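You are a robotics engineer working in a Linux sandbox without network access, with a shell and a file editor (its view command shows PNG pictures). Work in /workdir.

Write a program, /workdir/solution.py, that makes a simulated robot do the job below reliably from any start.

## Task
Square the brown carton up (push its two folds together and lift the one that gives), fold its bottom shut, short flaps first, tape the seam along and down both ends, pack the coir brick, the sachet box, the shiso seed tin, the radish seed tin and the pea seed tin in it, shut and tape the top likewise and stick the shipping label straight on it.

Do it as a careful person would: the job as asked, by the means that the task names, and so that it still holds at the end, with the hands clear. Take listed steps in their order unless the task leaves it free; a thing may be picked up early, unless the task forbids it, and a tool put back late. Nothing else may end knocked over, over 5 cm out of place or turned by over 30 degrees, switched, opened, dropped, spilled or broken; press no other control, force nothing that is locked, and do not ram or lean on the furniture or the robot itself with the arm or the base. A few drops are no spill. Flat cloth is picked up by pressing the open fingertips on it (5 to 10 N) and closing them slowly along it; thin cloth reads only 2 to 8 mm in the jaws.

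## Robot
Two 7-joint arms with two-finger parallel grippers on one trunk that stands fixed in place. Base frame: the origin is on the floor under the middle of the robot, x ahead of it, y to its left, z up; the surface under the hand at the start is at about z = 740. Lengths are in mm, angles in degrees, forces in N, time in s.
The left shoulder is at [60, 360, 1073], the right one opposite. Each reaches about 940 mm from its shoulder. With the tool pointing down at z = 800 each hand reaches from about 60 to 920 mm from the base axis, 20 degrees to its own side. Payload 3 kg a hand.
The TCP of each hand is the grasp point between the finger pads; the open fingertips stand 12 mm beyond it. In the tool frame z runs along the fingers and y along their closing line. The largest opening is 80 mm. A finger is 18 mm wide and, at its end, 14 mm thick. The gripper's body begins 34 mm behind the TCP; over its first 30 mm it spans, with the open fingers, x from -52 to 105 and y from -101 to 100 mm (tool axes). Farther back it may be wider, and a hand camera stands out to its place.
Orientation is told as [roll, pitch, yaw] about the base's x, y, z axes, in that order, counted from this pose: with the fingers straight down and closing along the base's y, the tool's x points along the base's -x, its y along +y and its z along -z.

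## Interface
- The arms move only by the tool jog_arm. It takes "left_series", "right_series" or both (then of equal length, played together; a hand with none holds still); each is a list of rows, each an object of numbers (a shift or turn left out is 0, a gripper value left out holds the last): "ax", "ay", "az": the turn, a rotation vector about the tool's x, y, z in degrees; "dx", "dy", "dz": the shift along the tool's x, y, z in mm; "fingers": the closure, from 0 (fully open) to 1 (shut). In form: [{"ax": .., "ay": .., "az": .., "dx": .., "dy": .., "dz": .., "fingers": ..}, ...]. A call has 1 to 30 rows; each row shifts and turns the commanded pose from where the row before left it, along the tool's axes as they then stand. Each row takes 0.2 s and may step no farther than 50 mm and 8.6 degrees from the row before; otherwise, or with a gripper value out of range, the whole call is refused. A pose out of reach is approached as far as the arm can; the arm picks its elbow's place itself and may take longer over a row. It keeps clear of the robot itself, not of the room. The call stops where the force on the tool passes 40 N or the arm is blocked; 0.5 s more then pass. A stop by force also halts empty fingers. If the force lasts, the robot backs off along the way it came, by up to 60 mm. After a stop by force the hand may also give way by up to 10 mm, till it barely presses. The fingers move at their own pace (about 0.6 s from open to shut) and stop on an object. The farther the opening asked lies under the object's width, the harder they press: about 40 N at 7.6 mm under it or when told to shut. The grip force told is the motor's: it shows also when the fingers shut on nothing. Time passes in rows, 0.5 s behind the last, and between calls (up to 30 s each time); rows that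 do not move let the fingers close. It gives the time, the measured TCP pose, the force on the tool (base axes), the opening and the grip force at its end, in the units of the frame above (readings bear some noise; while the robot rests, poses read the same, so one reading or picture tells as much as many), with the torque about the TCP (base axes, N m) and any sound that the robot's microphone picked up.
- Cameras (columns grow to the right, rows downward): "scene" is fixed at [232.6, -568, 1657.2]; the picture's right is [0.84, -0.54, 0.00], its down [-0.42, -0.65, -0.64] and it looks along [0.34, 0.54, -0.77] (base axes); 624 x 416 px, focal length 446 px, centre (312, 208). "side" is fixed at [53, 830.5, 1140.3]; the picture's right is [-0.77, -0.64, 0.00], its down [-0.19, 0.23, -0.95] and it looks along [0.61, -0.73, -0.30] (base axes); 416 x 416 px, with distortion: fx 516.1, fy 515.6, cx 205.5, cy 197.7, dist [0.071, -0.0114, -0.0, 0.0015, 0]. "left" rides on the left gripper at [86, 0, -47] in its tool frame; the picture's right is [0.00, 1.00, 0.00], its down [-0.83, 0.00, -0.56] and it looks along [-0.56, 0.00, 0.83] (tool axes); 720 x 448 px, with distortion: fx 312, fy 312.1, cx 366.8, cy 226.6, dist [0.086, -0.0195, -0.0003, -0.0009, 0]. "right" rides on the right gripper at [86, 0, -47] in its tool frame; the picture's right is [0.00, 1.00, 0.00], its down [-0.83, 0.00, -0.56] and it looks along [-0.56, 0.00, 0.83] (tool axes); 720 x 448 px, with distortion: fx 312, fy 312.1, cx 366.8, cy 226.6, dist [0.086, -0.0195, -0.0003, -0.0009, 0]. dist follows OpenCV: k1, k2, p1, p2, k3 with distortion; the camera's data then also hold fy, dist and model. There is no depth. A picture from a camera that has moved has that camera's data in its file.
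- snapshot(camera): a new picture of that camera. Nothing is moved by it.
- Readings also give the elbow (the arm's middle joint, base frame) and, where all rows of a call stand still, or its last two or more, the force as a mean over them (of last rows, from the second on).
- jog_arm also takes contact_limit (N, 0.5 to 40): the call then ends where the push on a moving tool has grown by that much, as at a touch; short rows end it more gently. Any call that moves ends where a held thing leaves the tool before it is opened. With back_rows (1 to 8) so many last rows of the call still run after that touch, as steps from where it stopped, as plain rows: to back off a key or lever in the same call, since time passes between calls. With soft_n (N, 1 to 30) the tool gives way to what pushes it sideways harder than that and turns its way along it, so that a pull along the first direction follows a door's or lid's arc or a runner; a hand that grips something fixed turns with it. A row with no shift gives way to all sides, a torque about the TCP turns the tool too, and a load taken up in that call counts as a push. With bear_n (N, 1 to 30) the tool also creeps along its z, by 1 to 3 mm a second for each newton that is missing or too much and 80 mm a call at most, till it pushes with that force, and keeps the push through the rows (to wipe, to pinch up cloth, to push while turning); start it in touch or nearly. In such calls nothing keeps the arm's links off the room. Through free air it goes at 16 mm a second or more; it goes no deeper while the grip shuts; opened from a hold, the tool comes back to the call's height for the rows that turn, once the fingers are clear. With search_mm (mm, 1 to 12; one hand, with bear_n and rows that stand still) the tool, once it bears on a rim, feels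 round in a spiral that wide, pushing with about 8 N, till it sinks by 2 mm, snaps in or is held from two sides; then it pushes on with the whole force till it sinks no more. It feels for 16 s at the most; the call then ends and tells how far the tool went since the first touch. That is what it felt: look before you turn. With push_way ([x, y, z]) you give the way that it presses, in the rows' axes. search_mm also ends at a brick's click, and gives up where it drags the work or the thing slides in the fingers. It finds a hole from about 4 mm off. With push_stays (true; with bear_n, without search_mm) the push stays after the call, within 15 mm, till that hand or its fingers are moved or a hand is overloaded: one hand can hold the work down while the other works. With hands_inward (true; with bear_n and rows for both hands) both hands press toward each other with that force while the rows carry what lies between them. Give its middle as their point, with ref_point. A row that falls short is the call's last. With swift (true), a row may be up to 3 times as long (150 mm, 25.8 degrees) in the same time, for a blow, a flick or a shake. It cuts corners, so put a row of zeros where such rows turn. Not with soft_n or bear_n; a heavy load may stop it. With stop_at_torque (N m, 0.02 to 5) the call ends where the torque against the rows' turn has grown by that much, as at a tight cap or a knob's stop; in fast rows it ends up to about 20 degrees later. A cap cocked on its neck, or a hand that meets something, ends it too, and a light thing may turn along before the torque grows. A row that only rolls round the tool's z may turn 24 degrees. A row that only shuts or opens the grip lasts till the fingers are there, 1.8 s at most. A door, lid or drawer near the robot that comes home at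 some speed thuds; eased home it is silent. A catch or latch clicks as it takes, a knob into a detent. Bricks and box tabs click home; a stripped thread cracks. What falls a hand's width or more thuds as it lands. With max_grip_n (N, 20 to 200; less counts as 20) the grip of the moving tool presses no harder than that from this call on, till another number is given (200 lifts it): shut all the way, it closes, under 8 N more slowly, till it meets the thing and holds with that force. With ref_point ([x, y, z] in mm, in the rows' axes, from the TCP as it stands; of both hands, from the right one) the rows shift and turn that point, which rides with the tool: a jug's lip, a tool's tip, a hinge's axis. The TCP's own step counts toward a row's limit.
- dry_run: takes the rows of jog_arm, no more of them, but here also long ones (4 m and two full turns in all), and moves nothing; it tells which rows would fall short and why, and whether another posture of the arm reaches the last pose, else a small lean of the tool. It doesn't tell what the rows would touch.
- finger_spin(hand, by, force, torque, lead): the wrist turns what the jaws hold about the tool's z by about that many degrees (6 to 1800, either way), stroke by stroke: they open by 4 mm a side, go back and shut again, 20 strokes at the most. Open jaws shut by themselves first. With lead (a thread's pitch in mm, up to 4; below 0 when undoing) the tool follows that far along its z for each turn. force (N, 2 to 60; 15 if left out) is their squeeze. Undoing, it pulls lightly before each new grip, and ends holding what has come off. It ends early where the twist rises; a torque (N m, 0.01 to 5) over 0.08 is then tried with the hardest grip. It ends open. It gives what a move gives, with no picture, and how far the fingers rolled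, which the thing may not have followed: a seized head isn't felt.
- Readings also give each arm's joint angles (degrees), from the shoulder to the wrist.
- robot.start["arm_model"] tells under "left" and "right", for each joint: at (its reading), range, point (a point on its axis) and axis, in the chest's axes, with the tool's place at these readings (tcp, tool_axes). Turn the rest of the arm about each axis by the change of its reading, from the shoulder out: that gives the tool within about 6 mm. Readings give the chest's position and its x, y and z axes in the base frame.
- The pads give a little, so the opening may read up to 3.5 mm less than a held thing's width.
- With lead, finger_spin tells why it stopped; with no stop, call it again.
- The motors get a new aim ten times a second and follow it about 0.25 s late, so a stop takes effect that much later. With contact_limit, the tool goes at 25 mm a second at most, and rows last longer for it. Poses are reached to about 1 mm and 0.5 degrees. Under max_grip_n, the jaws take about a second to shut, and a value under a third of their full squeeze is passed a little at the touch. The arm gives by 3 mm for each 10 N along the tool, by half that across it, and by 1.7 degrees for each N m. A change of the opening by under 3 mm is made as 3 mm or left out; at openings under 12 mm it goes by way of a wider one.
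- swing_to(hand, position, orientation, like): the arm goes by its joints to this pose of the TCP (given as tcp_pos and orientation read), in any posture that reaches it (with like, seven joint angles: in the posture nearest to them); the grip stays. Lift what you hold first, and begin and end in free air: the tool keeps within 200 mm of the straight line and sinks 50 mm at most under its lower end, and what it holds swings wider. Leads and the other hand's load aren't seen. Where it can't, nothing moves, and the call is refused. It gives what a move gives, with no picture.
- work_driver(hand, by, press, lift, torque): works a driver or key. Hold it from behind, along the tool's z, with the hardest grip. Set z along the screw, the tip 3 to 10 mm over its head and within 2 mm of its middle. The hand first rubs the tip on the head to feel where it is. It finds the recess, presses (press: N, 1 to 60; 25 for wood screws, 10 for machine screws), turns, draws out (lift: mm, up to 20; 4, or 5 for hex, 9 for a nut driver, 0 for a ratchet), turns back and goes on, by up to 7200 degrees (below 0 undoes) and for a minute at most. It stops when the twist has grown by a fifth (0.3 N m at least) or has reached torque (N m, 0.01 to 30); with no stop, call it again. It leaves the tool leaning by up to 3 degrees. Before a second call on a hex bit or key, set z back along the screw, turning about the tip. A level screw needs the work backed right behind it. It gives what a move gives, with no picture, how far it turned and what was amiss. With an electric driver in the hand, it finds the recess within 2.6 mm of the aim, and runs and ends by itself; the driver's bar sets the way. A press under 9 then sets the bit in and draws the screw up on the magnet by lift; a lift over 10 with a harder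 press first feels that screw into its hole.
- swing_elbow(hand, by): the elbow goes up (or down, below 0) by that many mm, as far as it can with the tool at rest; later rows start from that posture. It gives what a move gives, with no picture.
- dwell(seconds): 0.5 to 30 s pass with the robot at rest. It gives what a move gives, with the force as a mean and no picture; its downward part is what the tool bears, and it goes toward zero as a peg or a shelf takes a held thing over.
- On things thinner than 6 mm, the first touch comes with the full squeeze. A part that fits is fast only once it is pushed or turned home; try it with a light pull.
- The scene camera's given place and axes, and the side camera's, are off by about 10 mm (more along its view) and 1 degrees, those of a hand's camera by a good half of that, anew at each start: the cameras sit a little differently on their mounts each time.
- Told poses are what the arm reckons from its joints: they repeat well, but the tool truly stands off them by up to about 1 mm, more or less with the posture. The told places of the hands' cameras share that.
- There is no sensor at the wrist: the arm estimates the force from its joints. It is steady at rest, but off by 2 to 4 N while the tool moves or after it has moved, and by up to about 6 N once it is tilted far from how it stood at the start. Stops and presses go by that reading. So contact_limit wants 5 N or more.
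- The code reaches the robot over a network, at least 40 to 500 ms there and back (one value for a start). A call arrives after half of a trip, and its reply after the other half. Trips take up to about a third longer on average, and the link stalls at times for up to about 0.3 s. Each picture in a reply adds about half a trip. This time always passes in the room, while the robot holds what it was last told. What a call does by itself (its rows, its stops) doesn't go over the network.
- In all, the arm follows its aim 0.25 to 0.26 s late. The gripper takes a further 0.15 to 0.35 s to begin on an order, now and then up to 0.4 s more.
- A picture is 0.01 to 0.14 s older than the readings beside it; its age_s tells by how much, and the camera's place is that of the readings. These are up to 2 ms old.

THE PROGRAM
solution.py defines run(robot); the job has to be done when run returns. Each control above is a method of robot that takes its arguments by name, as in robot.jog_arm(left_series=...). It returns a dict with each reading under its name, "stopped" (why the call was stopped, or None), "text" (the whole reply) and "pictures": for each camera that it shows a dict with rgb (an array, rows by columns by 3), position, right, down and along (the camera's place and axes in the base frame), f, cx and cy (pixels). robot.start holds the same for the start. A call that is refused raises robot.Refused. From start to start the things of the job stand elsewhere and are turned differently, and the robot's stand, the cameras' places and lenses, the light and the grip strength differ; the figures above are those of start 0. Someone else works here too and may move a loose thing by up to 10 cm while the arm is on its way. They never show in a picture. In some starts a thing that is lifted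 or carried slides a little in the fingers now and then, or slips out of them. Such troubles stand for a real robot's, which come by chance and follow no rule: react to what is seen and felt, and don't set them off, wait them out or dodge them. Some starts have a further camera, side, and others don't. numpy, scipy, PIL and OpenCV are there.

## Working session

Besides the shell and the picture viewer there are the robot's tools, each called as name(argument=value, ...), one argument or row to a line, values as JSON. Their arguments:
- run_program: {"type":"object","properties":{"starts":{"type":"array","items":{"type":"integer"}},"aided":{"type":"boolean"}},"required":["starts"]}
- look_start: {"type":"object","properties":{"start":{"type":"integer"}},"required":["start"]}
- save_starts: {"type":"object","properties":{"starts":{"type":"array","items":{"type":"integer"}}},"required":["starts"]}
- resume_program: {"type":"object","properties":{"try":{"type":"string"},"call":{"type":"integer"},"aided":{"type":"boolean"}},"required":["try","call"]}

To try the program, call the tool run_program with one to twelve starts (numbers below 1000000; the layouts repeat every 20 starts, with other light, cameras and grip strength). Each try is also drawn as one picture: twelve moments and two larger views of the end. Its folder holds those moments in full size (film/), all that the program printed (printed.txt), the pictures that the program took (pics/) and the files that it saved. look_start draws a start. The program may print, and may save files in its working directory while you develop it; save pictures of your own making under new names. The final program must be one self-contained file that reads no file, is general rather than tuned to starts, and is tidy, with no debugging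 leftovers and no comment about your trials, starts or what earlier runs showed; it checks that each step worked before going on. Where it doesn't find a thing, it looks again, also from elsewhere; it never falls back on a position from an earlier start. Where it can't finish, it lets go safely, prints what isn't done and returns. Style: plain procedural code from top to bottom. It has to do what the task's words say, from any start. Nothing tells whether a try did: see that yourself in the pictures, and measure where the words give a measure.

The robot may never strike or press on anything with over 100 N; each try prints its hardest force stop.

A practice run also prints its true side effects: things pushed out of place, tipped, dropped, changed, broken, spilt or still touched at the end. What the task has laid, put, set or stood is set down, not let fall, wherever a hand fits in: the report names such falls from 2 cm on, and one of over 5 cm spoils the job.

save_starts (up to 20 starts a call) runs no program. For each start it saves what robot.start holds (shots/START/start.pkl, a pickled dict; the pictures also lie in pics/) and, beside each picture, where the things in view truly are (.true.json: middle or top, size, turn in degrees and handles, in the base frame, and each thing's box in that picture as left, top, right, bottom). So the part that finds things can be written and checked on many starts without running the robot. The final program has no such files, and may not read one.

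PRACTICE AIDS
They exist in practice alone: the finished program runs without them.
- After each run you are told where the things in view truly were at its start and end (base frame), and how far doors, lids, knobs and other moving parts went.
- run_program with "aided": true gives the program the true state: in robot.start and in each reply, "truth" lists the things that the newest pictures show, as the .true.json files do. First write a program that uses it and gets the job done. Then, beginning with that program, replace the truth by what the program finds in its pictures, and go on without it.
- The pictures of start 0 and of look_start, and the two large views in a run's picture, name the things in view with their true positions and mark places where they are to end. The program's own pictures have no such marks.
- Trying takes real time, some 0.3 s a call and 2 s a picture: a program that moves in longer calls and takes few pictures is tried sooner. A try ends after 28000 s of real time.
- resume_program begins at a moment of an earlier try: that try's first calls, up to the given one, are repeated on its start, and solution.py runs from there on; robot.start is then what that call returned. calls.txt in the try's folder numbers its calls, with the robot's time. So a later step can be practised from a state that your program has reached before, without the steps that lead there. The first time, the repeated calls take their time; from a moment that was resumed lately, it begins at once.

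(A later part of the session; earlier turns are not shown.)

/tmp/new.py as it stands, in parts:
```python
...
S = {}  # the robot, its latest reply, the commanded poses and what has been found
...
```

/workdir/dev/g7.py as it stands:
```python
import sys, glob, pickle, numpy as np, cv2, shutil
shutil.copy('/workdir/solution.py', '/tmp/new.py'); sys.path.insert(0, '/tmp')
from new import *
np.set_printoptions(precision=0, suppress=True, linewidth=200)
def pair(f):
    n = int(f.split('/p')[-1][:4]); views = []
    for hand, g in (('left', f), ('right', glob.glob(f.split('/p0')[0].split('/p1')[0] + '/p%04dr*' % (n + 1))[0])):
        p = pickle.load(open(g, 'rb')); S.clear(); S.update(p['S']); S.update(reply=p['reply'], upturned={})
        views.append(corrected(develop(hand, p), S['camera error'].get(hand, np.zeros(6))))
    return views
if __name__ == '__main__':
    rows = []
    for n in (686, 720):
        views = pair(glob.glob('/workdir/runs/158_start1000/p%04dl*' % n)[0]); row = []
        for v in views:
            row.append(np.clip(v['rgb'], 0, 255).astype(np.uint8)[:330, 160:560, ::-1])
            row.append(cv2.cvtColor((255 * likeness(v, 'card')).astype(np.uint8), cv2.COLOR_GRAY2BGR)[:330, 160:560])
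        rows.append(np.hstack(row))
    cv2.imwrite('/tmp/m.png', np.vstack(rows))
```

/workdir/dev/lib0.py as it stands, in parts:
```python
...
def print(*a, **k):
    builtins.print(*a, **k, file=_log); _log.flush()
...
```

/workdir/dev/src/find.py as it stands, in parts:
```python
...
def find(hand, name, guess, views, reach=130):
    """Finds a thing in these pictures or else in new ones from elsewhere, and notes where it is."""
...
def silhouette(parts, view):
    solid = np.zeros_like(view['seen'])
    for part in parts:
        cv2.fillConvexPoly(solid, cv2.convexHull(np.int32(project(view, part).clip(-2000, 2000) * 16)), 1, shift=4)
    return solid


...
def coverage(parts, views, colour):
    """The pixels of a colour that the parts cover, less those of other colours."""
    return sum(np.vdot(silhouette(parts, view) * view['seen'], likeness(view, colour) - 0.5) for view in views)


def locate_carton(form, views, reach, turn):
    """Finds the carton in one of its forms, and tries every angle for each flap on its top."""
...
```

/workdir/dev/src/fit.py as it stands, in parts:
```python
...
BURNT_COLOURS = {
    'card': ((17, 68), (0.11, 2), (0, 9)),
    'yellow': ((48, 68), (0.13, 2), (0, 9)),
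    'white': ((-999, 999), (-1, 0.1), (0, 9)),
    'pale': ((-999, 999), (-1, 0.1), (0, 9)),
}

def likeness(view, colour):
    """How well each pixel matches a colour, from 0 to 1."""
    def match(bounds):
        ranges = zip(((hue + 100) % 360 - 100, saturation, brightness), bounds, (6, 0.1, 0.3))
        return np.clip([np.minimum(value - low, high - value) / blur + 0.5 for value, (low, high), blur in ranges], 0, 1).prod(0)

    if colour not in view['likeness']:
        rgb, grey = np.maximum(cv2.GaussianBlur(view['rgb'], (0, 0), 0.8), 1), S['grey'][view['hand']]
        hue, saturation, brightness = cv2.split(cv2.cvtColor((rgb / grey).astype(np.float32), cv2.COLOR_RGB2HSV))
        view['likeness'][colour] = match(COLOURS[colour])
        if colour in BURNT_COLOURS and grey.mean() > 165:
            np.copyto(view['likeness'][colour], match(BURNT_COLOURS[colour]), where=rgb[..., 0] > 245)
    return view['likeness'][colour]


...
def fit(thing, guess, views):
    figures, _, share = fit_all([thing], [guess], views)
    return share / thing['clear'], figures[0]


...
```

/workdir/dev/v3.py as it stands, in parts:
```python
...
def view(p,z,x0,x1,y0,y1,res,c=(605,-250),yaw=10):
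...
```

View /tmp/m1.png

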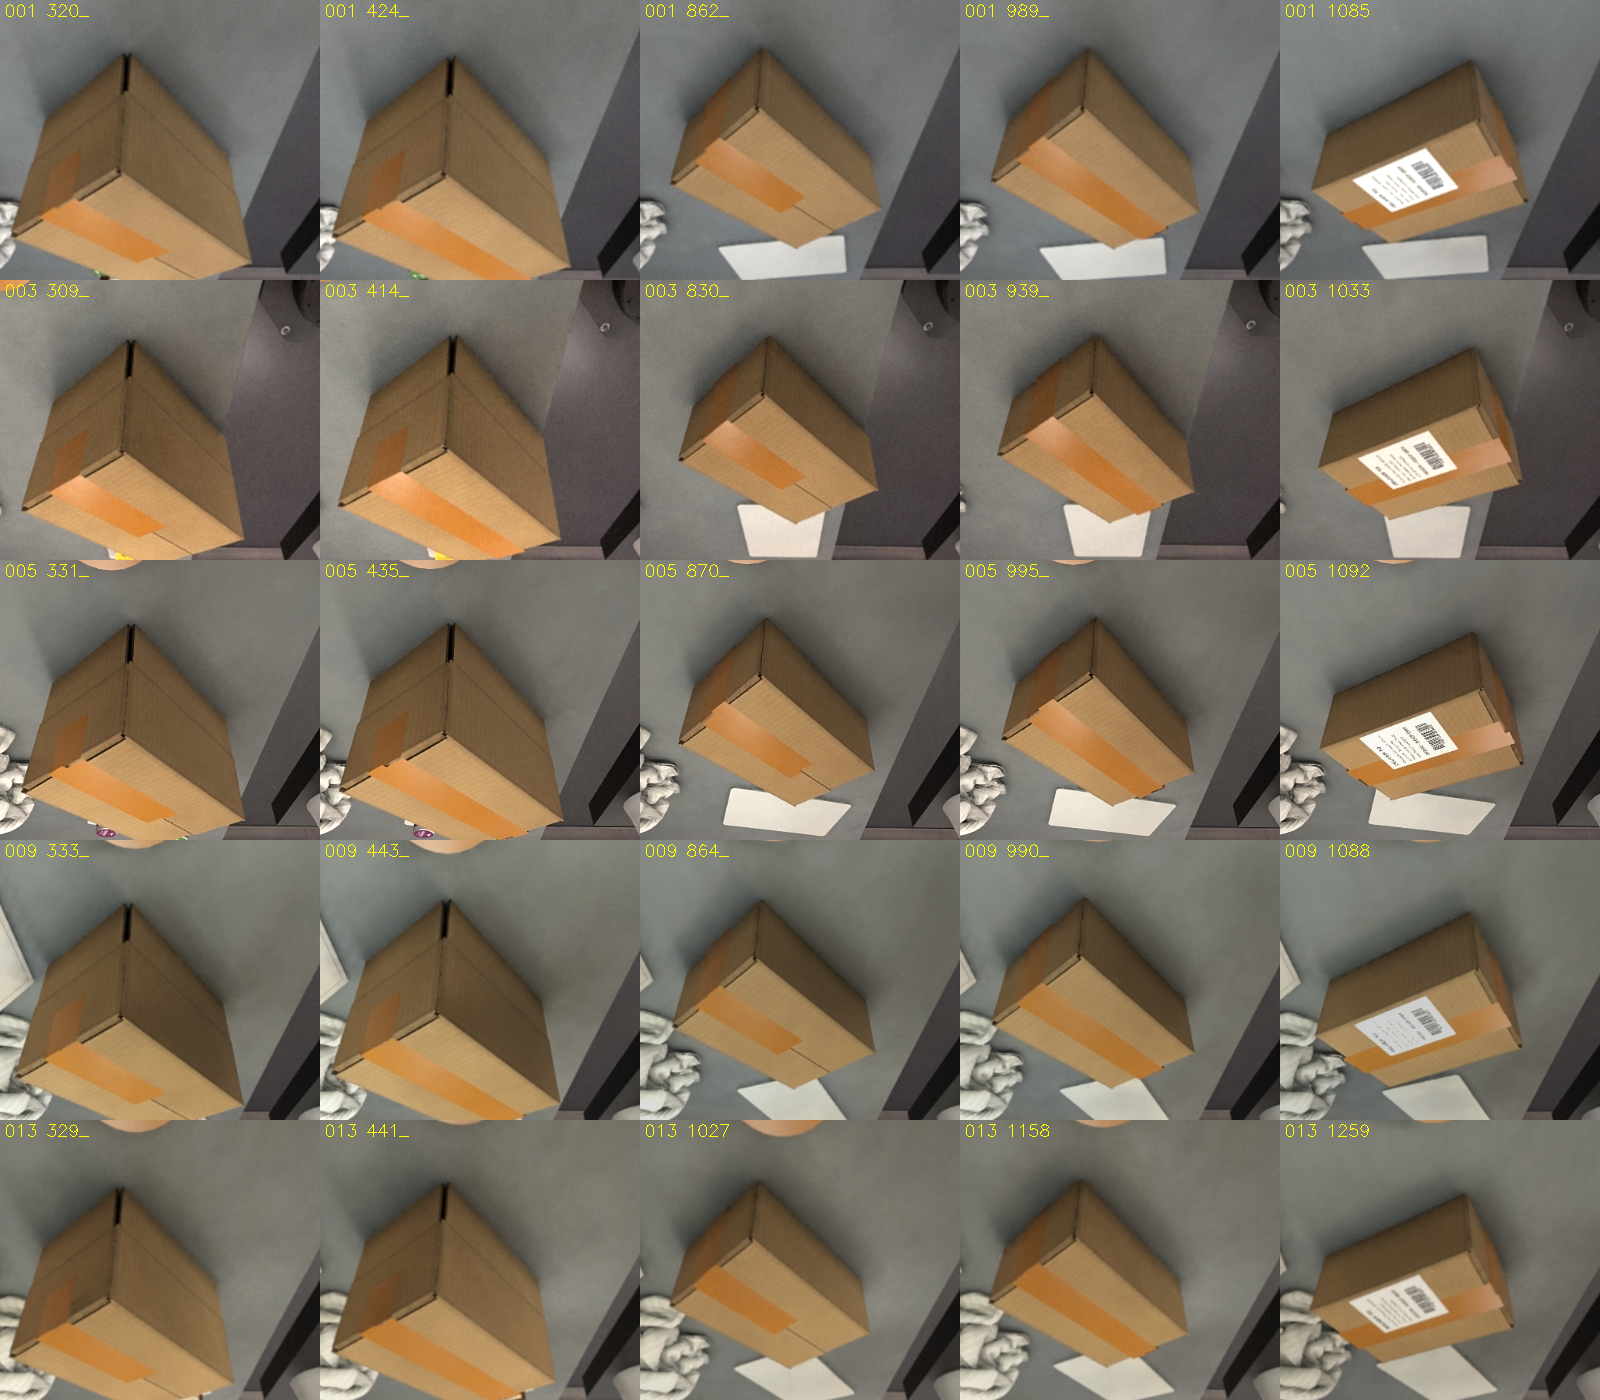

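View /tmp/m2.png

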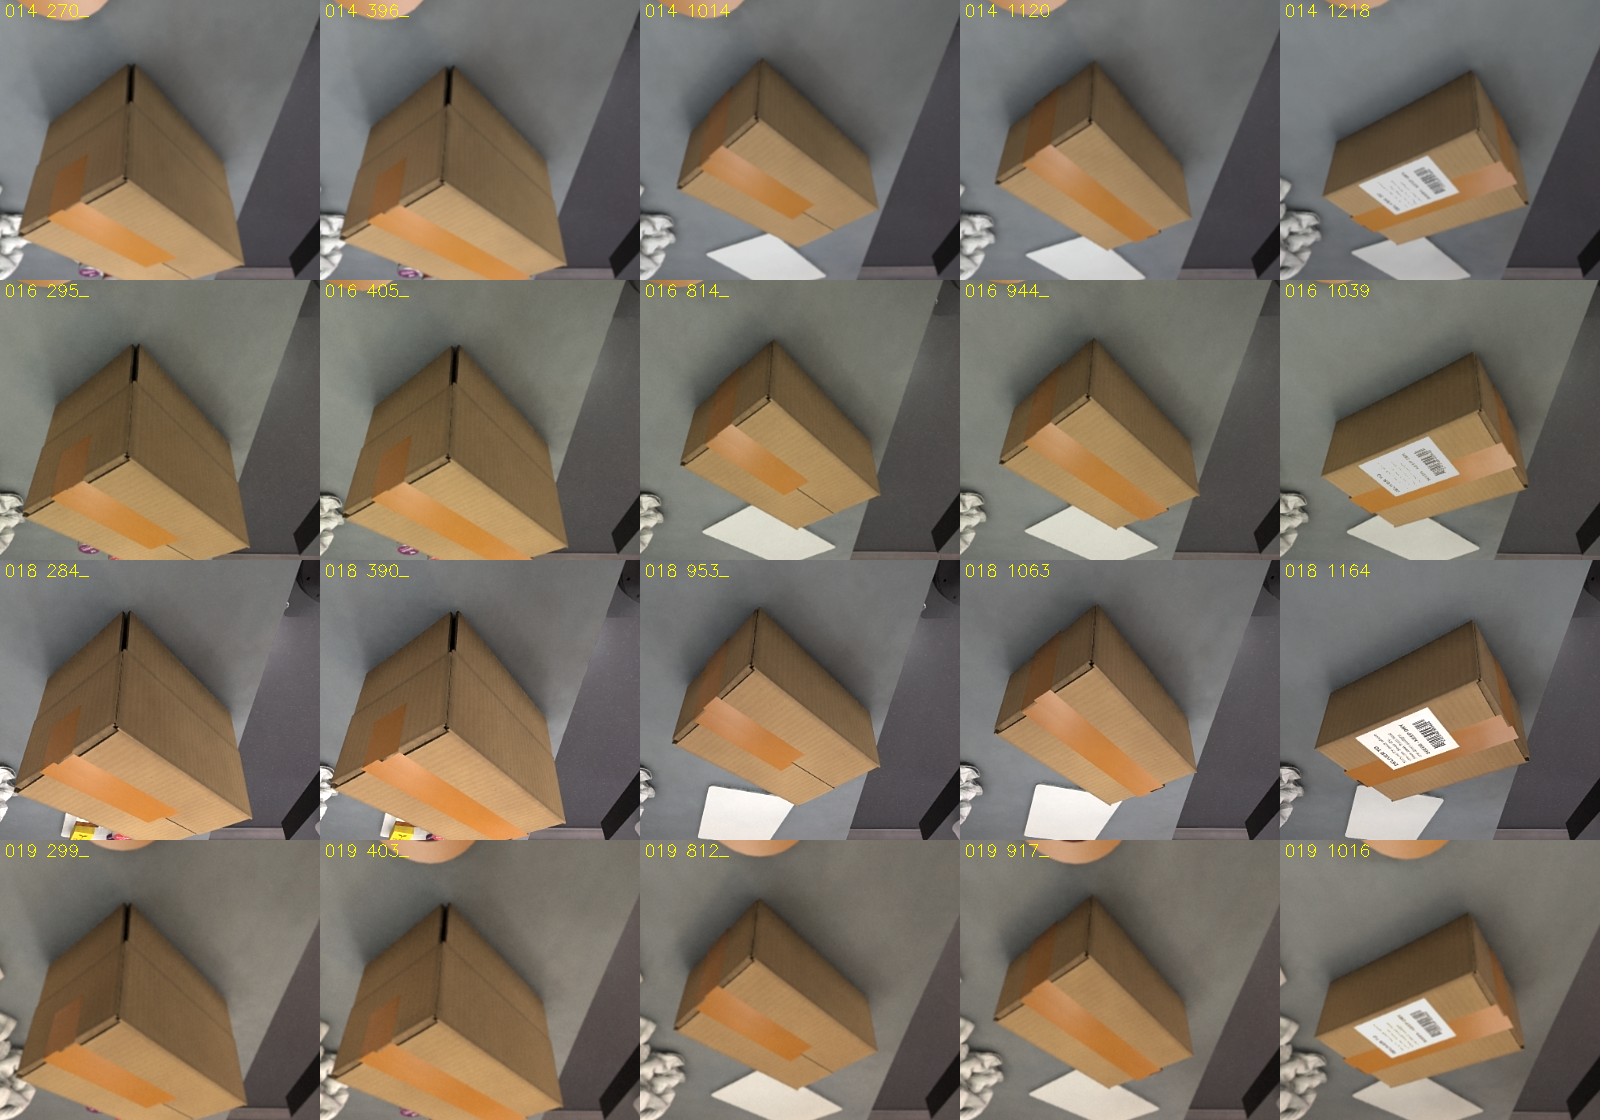

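```bash
cd /workdir/dev; python3 - <<'EOF'
import re
p='src/fit.py'; s=open(p).read()
s=s.replace('''def likeness(view, colour):
    """How well''','''def burnt(view, channel):
    """The pixels in which an overexposed camera has burnt out a channel."""
    return (view['rgb'][..., channel] > 248) & (S['grey'][view['hand']].mean() > 165)


def likeness(view, colour):
    """How well''')
open(p,'w').write(s)
EOF
git diff 2>/dev/null | head -0; cat src/label.py; grep -n "likeness(\|snap(" src/tape.py src/flaps.py src/job.py src/pack.py src/carry.py src/square.py src/hold.py
```

```text
# ---------------------------------------------------------------- labelling

def pinch(label, along, up, back=0, slide=(0, 0, 0)):
    """The right hand's pose with its fingertips over and under a label's near end, which slopes up toward the hand.

    slide tells how the label has slid and turned in the fingers."""
    turn = Rz(-slide[2])
    hand = place(turn @ Rz(35) @ frame(V(1, 0, 0), V(0, 1, 0)), V(0, 0, 12 + back), V(41, 0, 0) - turn @ V(41 + slide[0], slide[1], 0))
    return within(label, within((V(along, 0, up), Ry(45)), hand))


def dab(label, along, across, up, lean=0):
    """The left hand's pose with its fingertips over a place on the label, leaning away from the right hand."""
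    R = Rz(35) @ frame(V(-sind(lean), 0, -cosd(lean)), V(1, 0, 0))
    return within(label, place(R, V(0, 0, 12), V(along, across, up + 9 * sind(lean))))


def peel_label():
    """Lifts the label's free end with one finger, pinches it and peels it off the feeder."""
    def way_for(figures):
        label = lying_at(figures, FEEDER_TOP)
        way = [pinch(label, -31, up, 40) for up in (150, 120, -1)] + [pinch(label, -31, -1)]
        way += [pinch(label, -29, up) for up in (22, 70, 150)]
        return way + [shifted(way[-1], V(0, 400, 0))]

    withdraw(*HANDS)
    way = approach('right', 'label', None, way_for)
    go('right', way[2], opening=34)
    go('right', way[3], mm=8)
    go('right', way[4], mm=3)
    set_opening(['right'], 0)
    S['pinching'] = True
    settle()
    go('right', way[5], mm=5)
    go('right', way[6])


def slide_of_label(patch, along, up):
    """Sees with the left hand's camera how the label, pinched over this place, lies in the right hand."""
    def shape(x, y, heading, slope):
        return [laid([LABEL], 41 + x, y, heading)[0] @ (axes @ Ry(slope)).T + at]

    at, axes = within(patch, flat(V(along, 0, up), 0))
    held = dict(LOOKS['label'], spread=V(8, 8, 10, 4), shape=shape)
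    for pose in (dab(patch, 95, 0, 150, 20), dab(patch, 130, 30, 170, 30)):
        ready('left', [pose, dab(patch, 34, 0, 0, 20)])
        settle()
        quality, figures = locate(held, V(0, 0, 0, 53), [snap('left')], 20)
        if quality > 0.5:
            return figures[:3]
    S['pinching'] = False
    raise Trouble('the label is not in the fingers')


def lay_label(patch):
    """Lays the label on the carton, pins it there with the left hand and draws the right hand's fingers off it."""
    arc = [(50 - 85 * cosd(slope), 85 * sind(slope)) for slope in (53, 46, 39, 32, 28)]
    first = pinch(patch, *arc[0])
    ready('right', [raised(first, 90)] + [pinch(patch, *at) for at in arc] + [pinch(patch, *arc[-1], 40)])
    go('right', raised(first, 30), mm=20)
    slide = slide_of_label(patch, arc[0][0], arc[0][1] + 30)
    go('right', raised(pinch(patch, *arc[0], 0, slide), 10), mm=10, deg=4)
    go('right', *[pinch(patch, *at, 0, slide) for at in arc], mm=3)
    go('left', dab(patch, 80, 0, 110, 20), dab(patch, 40, 0, 25, 20), opening=0, mm=20)
    go('left', dab(patch, 36, 0, -3, 20), mm=3)
    set_opening(['right'], 14)
    S['pinching'] = False
    go('right', pinch(patch, *arc[-1], 40, slide), mm=3)
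    go('right', raised(S['right'], 100))
    withdraw('right')
    go('left', dab(patch, 36, 0, 15, 20), mm=8)


def label_patch():
    return within(find_carton(), flat(V(0, -34, S['top'] - 0.5), 0))


def stick_label():
    """Takes the label to the carton and dabs it down all over with the left hand's fingertips."""
    set_carton(LABELLING)
    patch = label_patch()
    if not S['pinching']:
        peel_label()
    lay_label(patch)
    for along in (36, 12, -12, -36):
        for across in (0, -24, 24):
            go('left', dab(patch, along, across, 6), mm=15)
            go('left', *[dab(patch, along, across, -2.5)] * 2, mm=2.2)
            go('left', dab(patch, along, across, 8), mm=8)
    go('left', dab(patch, 0, 0, 120))


def is_labelled():
    patch = label_patch()
    quality, figures = locate(rigid('white', 0.95, 24, LABEL + V(0, 0, S['top'])), V(*patch[0][:2], S['heading']), S['views'], 40)
    return quality > FITS and abs(figures[2] - S['heading']) < 5
src/tape.py:50:    find('right', 'tape gun', to, [snap('right')])
src/tape.py:66:        return sum(weight * sample(likeness(view, colour) * view['seen'], project(view, grid[:, None] + points)).mean(1)
src/pack.py:34:    return 4 * (sample(likeness(view, colour) * view['seen'], project(view, grid)) > 0.5).sum()
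src/pack.py:254:    if name in S['upturned'] or shows_in_carton(name, snap('left')):
src/hold.py:10:    quality, figures = locate(look_of(name), was, [snap(hand)], 60)
```

```bash
cd /workdir/dev; python3 - <<'EOF'
p='src/fit.py'; s=open(p).read()
s=s.replace('''def burnt(view, channel):
    """The pixels in which an overexposed camera has burnt out a channel."""
    return (view['rgb'][..., channel] > 248) & (S['grey'][view['hand']].mean() > 165)
''','''def overexposed(view):
    return S['grey'][view['hand']].mean() > 165
''')
s=s.replace('''        rgb, grey = np.maximum(cv2.GaussianBlur(view['rgb'], (0, 0), 0.8), 1), S['grey'][view['hand']]
        hue, saturation, brightness = cv2.split(cv2.cvtColor((rgb / grey).astype(np.float32), cv2.COLOR_RGB2HSV))
''','''        rgb = np.maximum(cv2.GaussianBlur(view['rgb'], (0, 0), 0.8), 1)
        hue, saturation, brightness = cv2.split(cv2.cvtColor((rgb / S['grey'][view['hand']]).astype(np.float32), cv2.COLOR_RGB2HSV))
''')
s=s.replace("if colour in BURNT_COLOURS and grey.mean() > 165:", "if colour in BURNT_COLOURS and overexposed(view):")
open(p,'w').write(s)
p='src/find.py'; s=open(p).read()
s=s.replace('''    """The pixels of a colour that the parts cover, less those of other colours."""
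    return sum(np.vdot(silhouette(parts, view) * view['seen'], likeness(view, colour) - 0.5) for view in views)
''','''    """The pixels of a colour that the parts cover, less those of other colours. Burnt-out pixels do not count against it."""
    def alike(view):
        return np.maximum(likeness(view, colour), 0.5 * (view['rgb'][..., 1] > 248)) if overexposed(view) else likeness(view, colour)

    return sum(np.vdot(silhouette(parts, view) * view['seen'], alike(view) - 0.5) for view in views)
''')
open(p,'w').write(s)
EOF
./mk.sh final; python3 lint.py; diff final_v5.py ../solution.py; cat > g10.py <<'EOF'
from g7 import *
for f in sorted(glob.glob('/workdir/runs/158_start1000/p*l_find_carton.pkl')):
    try:
        views = pair(f)
    except Exception as e:
        print(f, e); continue
    q, fig, _ = locate_carton(S['form'], views, 130, 36)
    print(f.split('/')[-1], S['form'], round(q, 2), fig)
EOF
timeout 60 python3 g10.py; cat src/job.py
```

```text
ok
unused global run
{'dead ends': 2, 'chest': 1, 'bottom up': 1, 'upright': 2, 'flat': 1, 'label': 1}
undefined set()
2003 lines; longest 135 ; over 140: 0
458a459,469
> # The same for the pixels whose red is burnt out, where a camera is overexposed: there card turns yellow and yellow fades.
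> BURNT_COLOURS = {
>     'card': ((17, 68), (0.11, 2), (0, 9)),
>     'yellow': ((48, 68), (0.13, 2), (0, 9)),
>     'white': ((-999, 999), (-1, 0.1), (0, 9)),
>     'pale': ((-999, 999), (-1, 0.1), (0, 9)),
> }
> 
> 
> def overexposed(view):
>     return S['grey'][view['hand']].mean() > 165
462a474,477
>     def match(bounds):
>         ranges = zip(((hue + 100) % 360 - 100, saturation, brightness), bounds, (6, 0.1, 0.3))
>         return np.clip([np.minimum(value - low, high - value) / blur + 0.5 for value, (low, high), blur in ranges], 0, 1).prod(0)
> 
464,468c479,483
<         balanced = np.maximum(cv2.GaussianBlur(view['rgb'], (0, 0), 0.8), 1) / S['grey'][view['hand']]
<         hue, saturation, brightness = cv2.split(cv2.cvtColor(balanced.astype(np.float32), cv2.COLOR_RGB2HSV))
<         ranges = zip(((hue + 100) % 360 - 100, saturation, brightness), COLOURS[colour], (6, 0.1, 0.3))
<         inside = [np.minimum(value - low, high - value) / blur + 0.5 for value, (low, high), blur in ranges]
<         view['likeness'][colour] = np.clip(inside, 0, 1).prod(0)
---
>         rgb = np.maximum(cv2.GaussianBlur(view['rgb'], (0, 0), 0.8), 1)
>         hue, saturation, brightness = cv2.split(cv2.cvtColor((rgb / S['grey'][view['hand']]).astype(np.float32), cv2.COLOR_RGB2HSV))
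>         view['likeness'][colour] = match(COLOURS[colour])
>         if colour in BURNT_COLOURS and overexposed(view):
>             np.copyto(view['likeness'][colour], match(BURNT_COLOURS[colour]), where=rgb[..., 0] > 245)
752a768,774
> def find_board(views):
>     """Finds the picking board under the goods. Where glare hides its edges, the goods alone tell its place."""
>     S['at']['picking board'] = V(*np.mean([S['at'][name][:2] for name in GOODS], 0), S['at']['sachet box'][2])
>     with suppress(Trouble):
>         find('left', 'picking board', S['at']['picking board'], views, 60)
> 
> 
771,772c793
<     under_goods = V(*np.mean([S['at'][name][:2] for name in GOODS], 0), S['at']['sachet box'][2])
<     find('left', 'picking board', under_goods, views['left'], 60)
---
>     find_board(views['left'])
799,800c820,824
<     """The pixels of a colour that the parts cover, less those of other colours."""
<     return sum(np.vdot(silhouette(parts, view) * view['seen'], likeness(view, colour) - 0.5) for view in views)
---
>     """The pixels of a colour that the parts cover, less those of other colours. Burnt-out pixels do not count against it."""
>     def alike(view):
>         return np.maximum(likeness(view, colour), 0.5 * (view['rgb'][..., 1] > 248)) if overexposed(view) else likeness(view, colour)
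> 
>     return sum(np.vdot(silhouette(parts, view) * view['seen'], alike(view) - 0.5) for view in views)
p0035l_find_carton.pkl flat 1.1 [584. -15.  -3.]
p0045l_find_carton.pkl flat 0.9 [586. -20.  -4.]
p0061l_find_carton.pkl flat 0.95 [552.  -0.  -0.]
p0084l_find_carton.pkl flat 0.16 [552. -87.   0.]
p0108l_find_carton.pkl tube 0.3 [564. -16.  -4.  -0.]
p0127l_find_carton.pkl bottom up 0.97 [551. -12. -49.   3.   3.   1.  -0.   0.]
p0143l_find_carton.pkl bottom up 0.96 [552.  -8. -49.   3. -50. -50.  -0.  -1.]
p0160l_find_carton.pkl bottom up 0.86 [554.  -7. -47.   2. -50. -51.  88.  88.]
p0179l_find_carton.pkl bottom up 0.97 [553.  -4. -47.   0.  48.  48.  88.  88.]
p0241l_find_carton.pkl bottom up 0.9 [554.  -3. -47.   0.  94.  90.  88.  88.]
p0261l_find_carton.pkl bottom up 0.88 [542. -21.  40.  -0.  92.  89.  84.  88.]
p0279l_find_carton.pkl bottom up 0.9 [535. -26. -49.   0.  89.  90.  84.  84.]
p0297l_find_carton.pkl bottom up 0.94 [549. -13. -49.   0.  89.  90.  84.  84.]
p0360l_find_carton.pkl bottom up 0.93 [548. -13. -49.   0.  88.  88.  84.  85.]
p0379l_find_carton.pkl bottom up 0.93 [553. -15.  -0.   2.  85.  82.  84.  84.]
p0403l_find_carton.pkl bottom up 0.41 [508.   7. -38. -17.  50.  43.  83.  88.]
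p0422l_find_carton.pkl on end 0.43 [526. -13.   0.]
p0443l_find_carton.pkl upright 1.02 [550. -11. -49.  -1.   3.   2.   1.   1.]
p0462l_find_carton.pkl upright 0.98 [552. -11. -49.  -1. -68. -69.   0.   1.]
p0479l_find_carton.pkl upright 0.74 [552. -11. -49.  -1. -68. -68. -74. -70.]
p0485l_find_carton.pkl upright 0.82 [553. -10. -49.  -1. -68. -68. -73. -71.]
p0516l_find_carton.pkl upright 0.84 [552. -12. -49.  -1. -68. -68. -74. -70.]
p0547l_find_carton.pkl upright 0.91 [549.  -8. -49.  -1. -68. -68. -74. -70.]
p0567l_find_carton.pkl upright 0.82 [549.  -8. -49.  -1. -68. -68. -74. -70.]
p0591l_find_carton.pkl upright 0.89 [549.  -8. -49.  -1. -68. -68. -74. -70.]
p0624l_find_carton.pkl upright 0.84 [551.  -7. -48.  -1. -68. -68. -74. -70.]
p0655l_find_carton.pkl upright 0.85 [551.  -7. -48.  -1. -68. -68. -74. -70.]
p0686l_find_carton.pkl upright 0.87 [551.  -7. -48.  -1. -68. -68. -74. -70.]
p0702l_find_carton.pkl upright 0.96 [552.  -8. -48.  -1. -68. -68. -15. -13.]
p0720l_find_carton.pkl upright 0.75 [553.  -8. -49.  -1. -68. -69.  91.  91.]
p0737l_find_carton.pkl upright 0.78 [552.  -8. -49.  -1. -69. -68.  92.  89.]


# ---------------------------------------------------------------- the job

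def make_up_carton():
    achieve(lambda: 'spot' in S, survey)
    achieve(lambda: has_form('tube'), square_up)
    achieve(lambda: has_form('bottom up'), stand_bottom_up)


def turn_carton_over():
    achieve(lambda: has_form('on end'), stand_on_end)
    achieve(lambda: has_form('upright'), stand_upright)
    open_top()


def label_carton():
    achieve(is_labelled, stick_label)


STEPS = [
    ('squaring the carton', make_up_carton),
    ('folding its bottom', fold_bottom),
    ('taping its bottom', tape_seam),
    ('turning it over', turn_carton_over),
    ('packing the goods', pack_goods),
    ('folding its top', fold_top),
    ('taping its top', tape_seam),
    ('sticking the label on', label_carton),
]


def begin(robot):
    """Sets up the state, with a first guess at the carton in the middle of the table."""
    S.clear()
    S.update(robot=robot, reply=robot.start, model=robot.start['arm_model'], chest=V(*robot.start['chest position']), shelf=515)
    S.update(form='flat', centre=V(520, 0, 0), heading=10, skew=0, flaps=np.zeros(4))
    S.update(carrying=False, pinching=False, packed=set(), astray=set(), misplaced=[], upturned={})
    S.update({'seen at': None, 'held': dict.fromkeys(HANDS), 'way back': {}})
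    S.update({key: {hand: [] for hand in HANDS} for key in ('load', 'dead ends')})
    for hand in HANDS:
        S[hand] = pose_of(hand)


def run(robot):
    begin(robot)
    for number, (_, step) in enumerate(STEPS):
        try:
            step()
        except (Trouble, Failure) as reason:
            let_go()
            print('Stopped, because %s. Not done: %s.' % (reason, ', '.join(what for what, _ in STEPS[number:])))
            return
    print('The carton is packed, taped and labelled.')
```

```bash
cd /workdir/dev; cp ../solution.py final_v6.py; rm -rf src_v6; cp -r src src_v6
```

```text
(no output)
```

run_program(
  starts=[1000,1102],
)

```text
start 1000: the program ran to its end; ended at 1691 s after 940 calls; force stops 0; side effects: none; picture: runs/159_start1000/film.png
truly, at the start (base frame, mm): brown carton middle [589.0, 55.0, 742.0], turned -93.0 degrees; coir brick middle [550.0, 404.0, 763.0], turned 35.0 degrees; brown carton inside top [545.0, 57.0, 818.0], turned -93.0 degrees; sachet box middle [625.0, 286.0, 761.0], turned 28.0 degrees; shiso seed tin middle [716.0, 318.0, 766.0], turned 24.0 degrees; radish seed tin middle [667.0, 395.0, 766.0], turned 34.0 degrees; pea seed tin middle [617.0, 473.0, 766.0], turned 44.0 degrees; shipping label middle [639.0, -456.0, 815.0], turned -101.0 degrees; brown carton back wall middle [580.0, -95.0, 751.0], turned to 178.0 degrees (shut 90.0, open 0.0); brown carton back bottom flap middle [492.0, -89.0, 751.0], turned to 0.0 degrees (shut 90.0, open 0.0); brown carton back top flap middle [669.0, -100.0, 751.0], turned to 0.0 degrees (shut 90.0, open 0.0); brown carton left wall middle [591.0, 90.0, 748.0], turned to 2.0 degrees (shut 90.0, open 0.0); brown carton front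 bottom flap middle [501.0, 60.0, 742.0], turned to 0.0 degrees (shut 90.0, open 0.0); brown carton left bottom flap middle [507.0, 95.0, 748.0], turned to 0.0 degrees (shut 90.0, open 0.0); brown carton front top flap middle [678.0, 49.0, 742.0], turned to 0.0 degrees (shut 90.0, open 0.0); brown carton left top flap middle [676.0, 85.0, 748.0], turned to 0.0 degrees (shut 90.0, open 0.0)
truly, at the end (base frame, mm): brown carton middle [524.0, 58.0, 792.0], turned 30.0 degrees; coir brick middle [573.0, 26.0, 763.0], turned 30.0 degrees; brown carton inside top [562.0, -8.0, 748.0], turned 30.0 degrees; sachet box middle [521.0, 5.0, 761.0], turned 30.0 degrees; shiso seed tin middle [566.0, -62.0, 766.0], turned -138.0 degrees; radish seed tin middle [540.0, 29.0, 798.0], turned -66.0 degrees; pea seed tin middle [567.0, -18.0, 803.0], turned -56.0 degrees; shipping label middle [584.0, -36.0, 845.0], turned -60.0 degrees; brown carton front top flap middle [543.0, 25.0, 843.0], turned to 90.2 degrees (shut 90.0, open 0.0); brown carton back top flap middle [583.0, -41.0, 843.0], turned to 90.2 degrees (shut 90.0, open 0.0); brown carton left top flap middle [499.0, -45.0, 839.0], turned to 89.9 degrees (shut 90.0, open 0.0); red tape gun middle [573.0, -287.0, 769.0], turned 8.0 degrees; brown carton right top flap middle [627.0, 28.0, 839.0], turned to 89.9 degrees (shut 90.0, open 0.0); brown carton back wall middle [602.0, -74.0, 792.0], turned to 90.5 degrees (shut 90.0, open 0.0); brown carton left wall middle [466.0, -64.0, 792.0], turned to 89.5 degrees (shut 90.0, open 0.0); brown carton right wall middle [660.0, 48.0, 792.0], turned to 89.5 degrees (shut 90.0, open 0.0)
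truly, parts that move: brown carton back wall turns from 90 (shut) to 0 (open) degrees: 178 at the start, 45 to 178 on the way, 90.5 at the end; brown carton back bottom flap turns from 90 (shut) to 0 (open) degrees: 0 at the start, -88.7 to 90.3 on the way, 90 at the end; brown carton back top flap turns from 90 (shut) to 0 (open) degrees: 0 at the start, -117.1 to 90.3 on the way, 90.2 at the end; brown carton left wall turns from 90 (shut) to 0 (open) degrees: 2 at the start, 2 to 135 on the way, 89.5 at the end; brown carton front bottom flap turns from 90 (shut) to 0 (open) degrees: 0 at the start, -88 to 90.3 on the way, 90 at the end; brown carton left bottom flap turns from 90 (shut) to 0 (open) degrees: 0 at the start, 0 to 145.3 on the way, 89.7 at the end; brown carton front top flap turns from 90 (shut) to 0 (open) degrees: 0 at the start, -119.2 to 90.3 on the way, 90.2 at the end; brown carton left top flap turns from 90 (shut) to 0 (open) degrees: 0 at the start, -127.4 to 153.7 on the way, 89.9 at the end
The carton is packed, taped and labelled.

start 1102: the program ran to its end; ended at 1867 s after 1001 calls; force stops 0; side effects: none; picture: runs/159_start1102/film.png
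truly, at the start (base frame, mm): brown carton middle [405.0, 29.0, 742.0], turned -69.0 degrees; coir brick middle [598.0, 317.0, 763.0], turned -153.0 degrees; brown carton inside top [363.0, 13.0, 818.0], turned -69.0 degrees; sachet box middle [541.0, 445.0, 761.0], turned -160.0 degrees; shiso seed tin middle [446.0, 427.0, 766.0], turned -164.0 degrees; radish seed tin middle [484.0, 343.0, 766.0], turned -154.0 degrees; pea seed tin middle [521.0, 259.0, 766.0], turned -144.0 degrees; shipping label middle [523.0, -452.0, 815.0], turned -92.0 degrees; picking board middle [528.0, 362.0, 743.0], turned -156.0 degrees; brown carton back wall middle [458.0, -111.0, 751.0], turned to 178.0 degrees (shut 90.0, open 0.0); brown carton back bottom flap middle [375.0, -143.0, 751.0], turned to 0.0 degrees (shut 90.0, open 0.0); brown carton left wall middle [393.0, 62.0, 748.0], turned to 2.0 degrees (shut 90.0, open 0.0); brown carton front bottom flap middle [322.0, -3.0, 742.0], turned to 0.0 degrees (shut 90.0, open 0.0); brown carton left bottom flap middle [313.0, 32.0, 748.0], turned to 0.0 degrees (shut 90.0, open 0.0); brown carton back top flap middle [541.0, -80.0, 751.0], turned to 0.0 degrees (shut 90.0, open 0.0); brown carton right bottom flap middle [391.0, -174.0, 744.0], turned to -0.0 degrees (shut 90.0, open 0.0)
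truly, at the end (base frame, mm): brown carton middle [499.0, 64.0, 792.0], turned 28.0 degrees; coir brick middle [548.0, 30.0, 763.0], turned -150.0 degrees; brown carton inside top [536.0, -4.0, 748.0], turned 28.0 degrees; sachet box middle [497.0, 11.0, 761.0], turned 30.0 degrees; shiso seed tin middle [539.0, -57.0, 766.0], turned 41.0 degrees; radish seed tin middle [516.0, 35.0, 798.0], turned 100.0 degrees; pea seed tin middle [542.0, -13.0, 803.0], turned 121.0 degrees; shipping label middle [556.0, -32.0, 845.0], turned -61.0 degrees; brown carton front top flap middle [518.0, 30.0, 843.0], turned to 90.2 degrees (shut 90.0, open 0.0); brown carton back top flap middle [557.0, -36.0, 843.0], turned to 90.1 degrees (shut 90.0, open 0.0); red tape gun middle [490.0, -275.0, 769.0], turned 4.0 degrees; brown carton left top flap middle [472.0, -38.0, 839.0], turned to 89.9 degrees (shut 90.0, open 0.0); brown carton right top flap middle [603.0, 31.0, 839.0], turned to 89.9 degrees (shut 90.0, open 0.0); brown carton back wall middle [576.0, -70.0, 792.0], turned to 91.4 degrees (shut 90.0, open 0.0); brown carton left wall middle [439.0, -57.0, 792.0], turned to 88.6 degrees (shut 90.0, open 0.0); brown carton right wall middle [636.0, 50.0, 792.0], turned to 88.6 degrees (shut 90.0, open 0.0)
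truly, parts that move: brown carton back wall turns from 90 (shut) to 0 (open) degrees: 178 at the start, 45 to 178 on the way, 91.4 at the end; brown carton back bottom flap turns from 90 (shut) to 0 (open) degrees: 0 at the start, -88.6 to 90.3 on the way, 90 at the end; brown carton left wall turns from 90 (shut) to 0 (open) degrees: 2 at the start, 2 to 135 on the way, 88.6 at the end; brown carton front bottom flap turns from 90 (shut) to 0 (open) degrees: 0 at the start, -89.3 to 90.3 on the way, 90 at the end; brown carton left bottom flap turns from 90 (shut) to 0 (open) degrees: 0 at the start, 0 to 147.2 on the way, 89.7 at the end; brown carton back top flap turns from 90 (shut) to 0 (open) degrees: 0 at the start, -115.9 to 90.3 on the way, 90.1 at the end; brown carton right bottom flap turns from 90 (shut) to 0 (open) degrees: -0 at the start, -0 to 150.2 on the way, 89.7 at the end; brown carton right top flap turns from 90 (shut) to 0 (open) degrees: -0 at the start, -127.2 to 153.5 on the way, 89.9 at the end
The carton is packed, taped and labelled.
```

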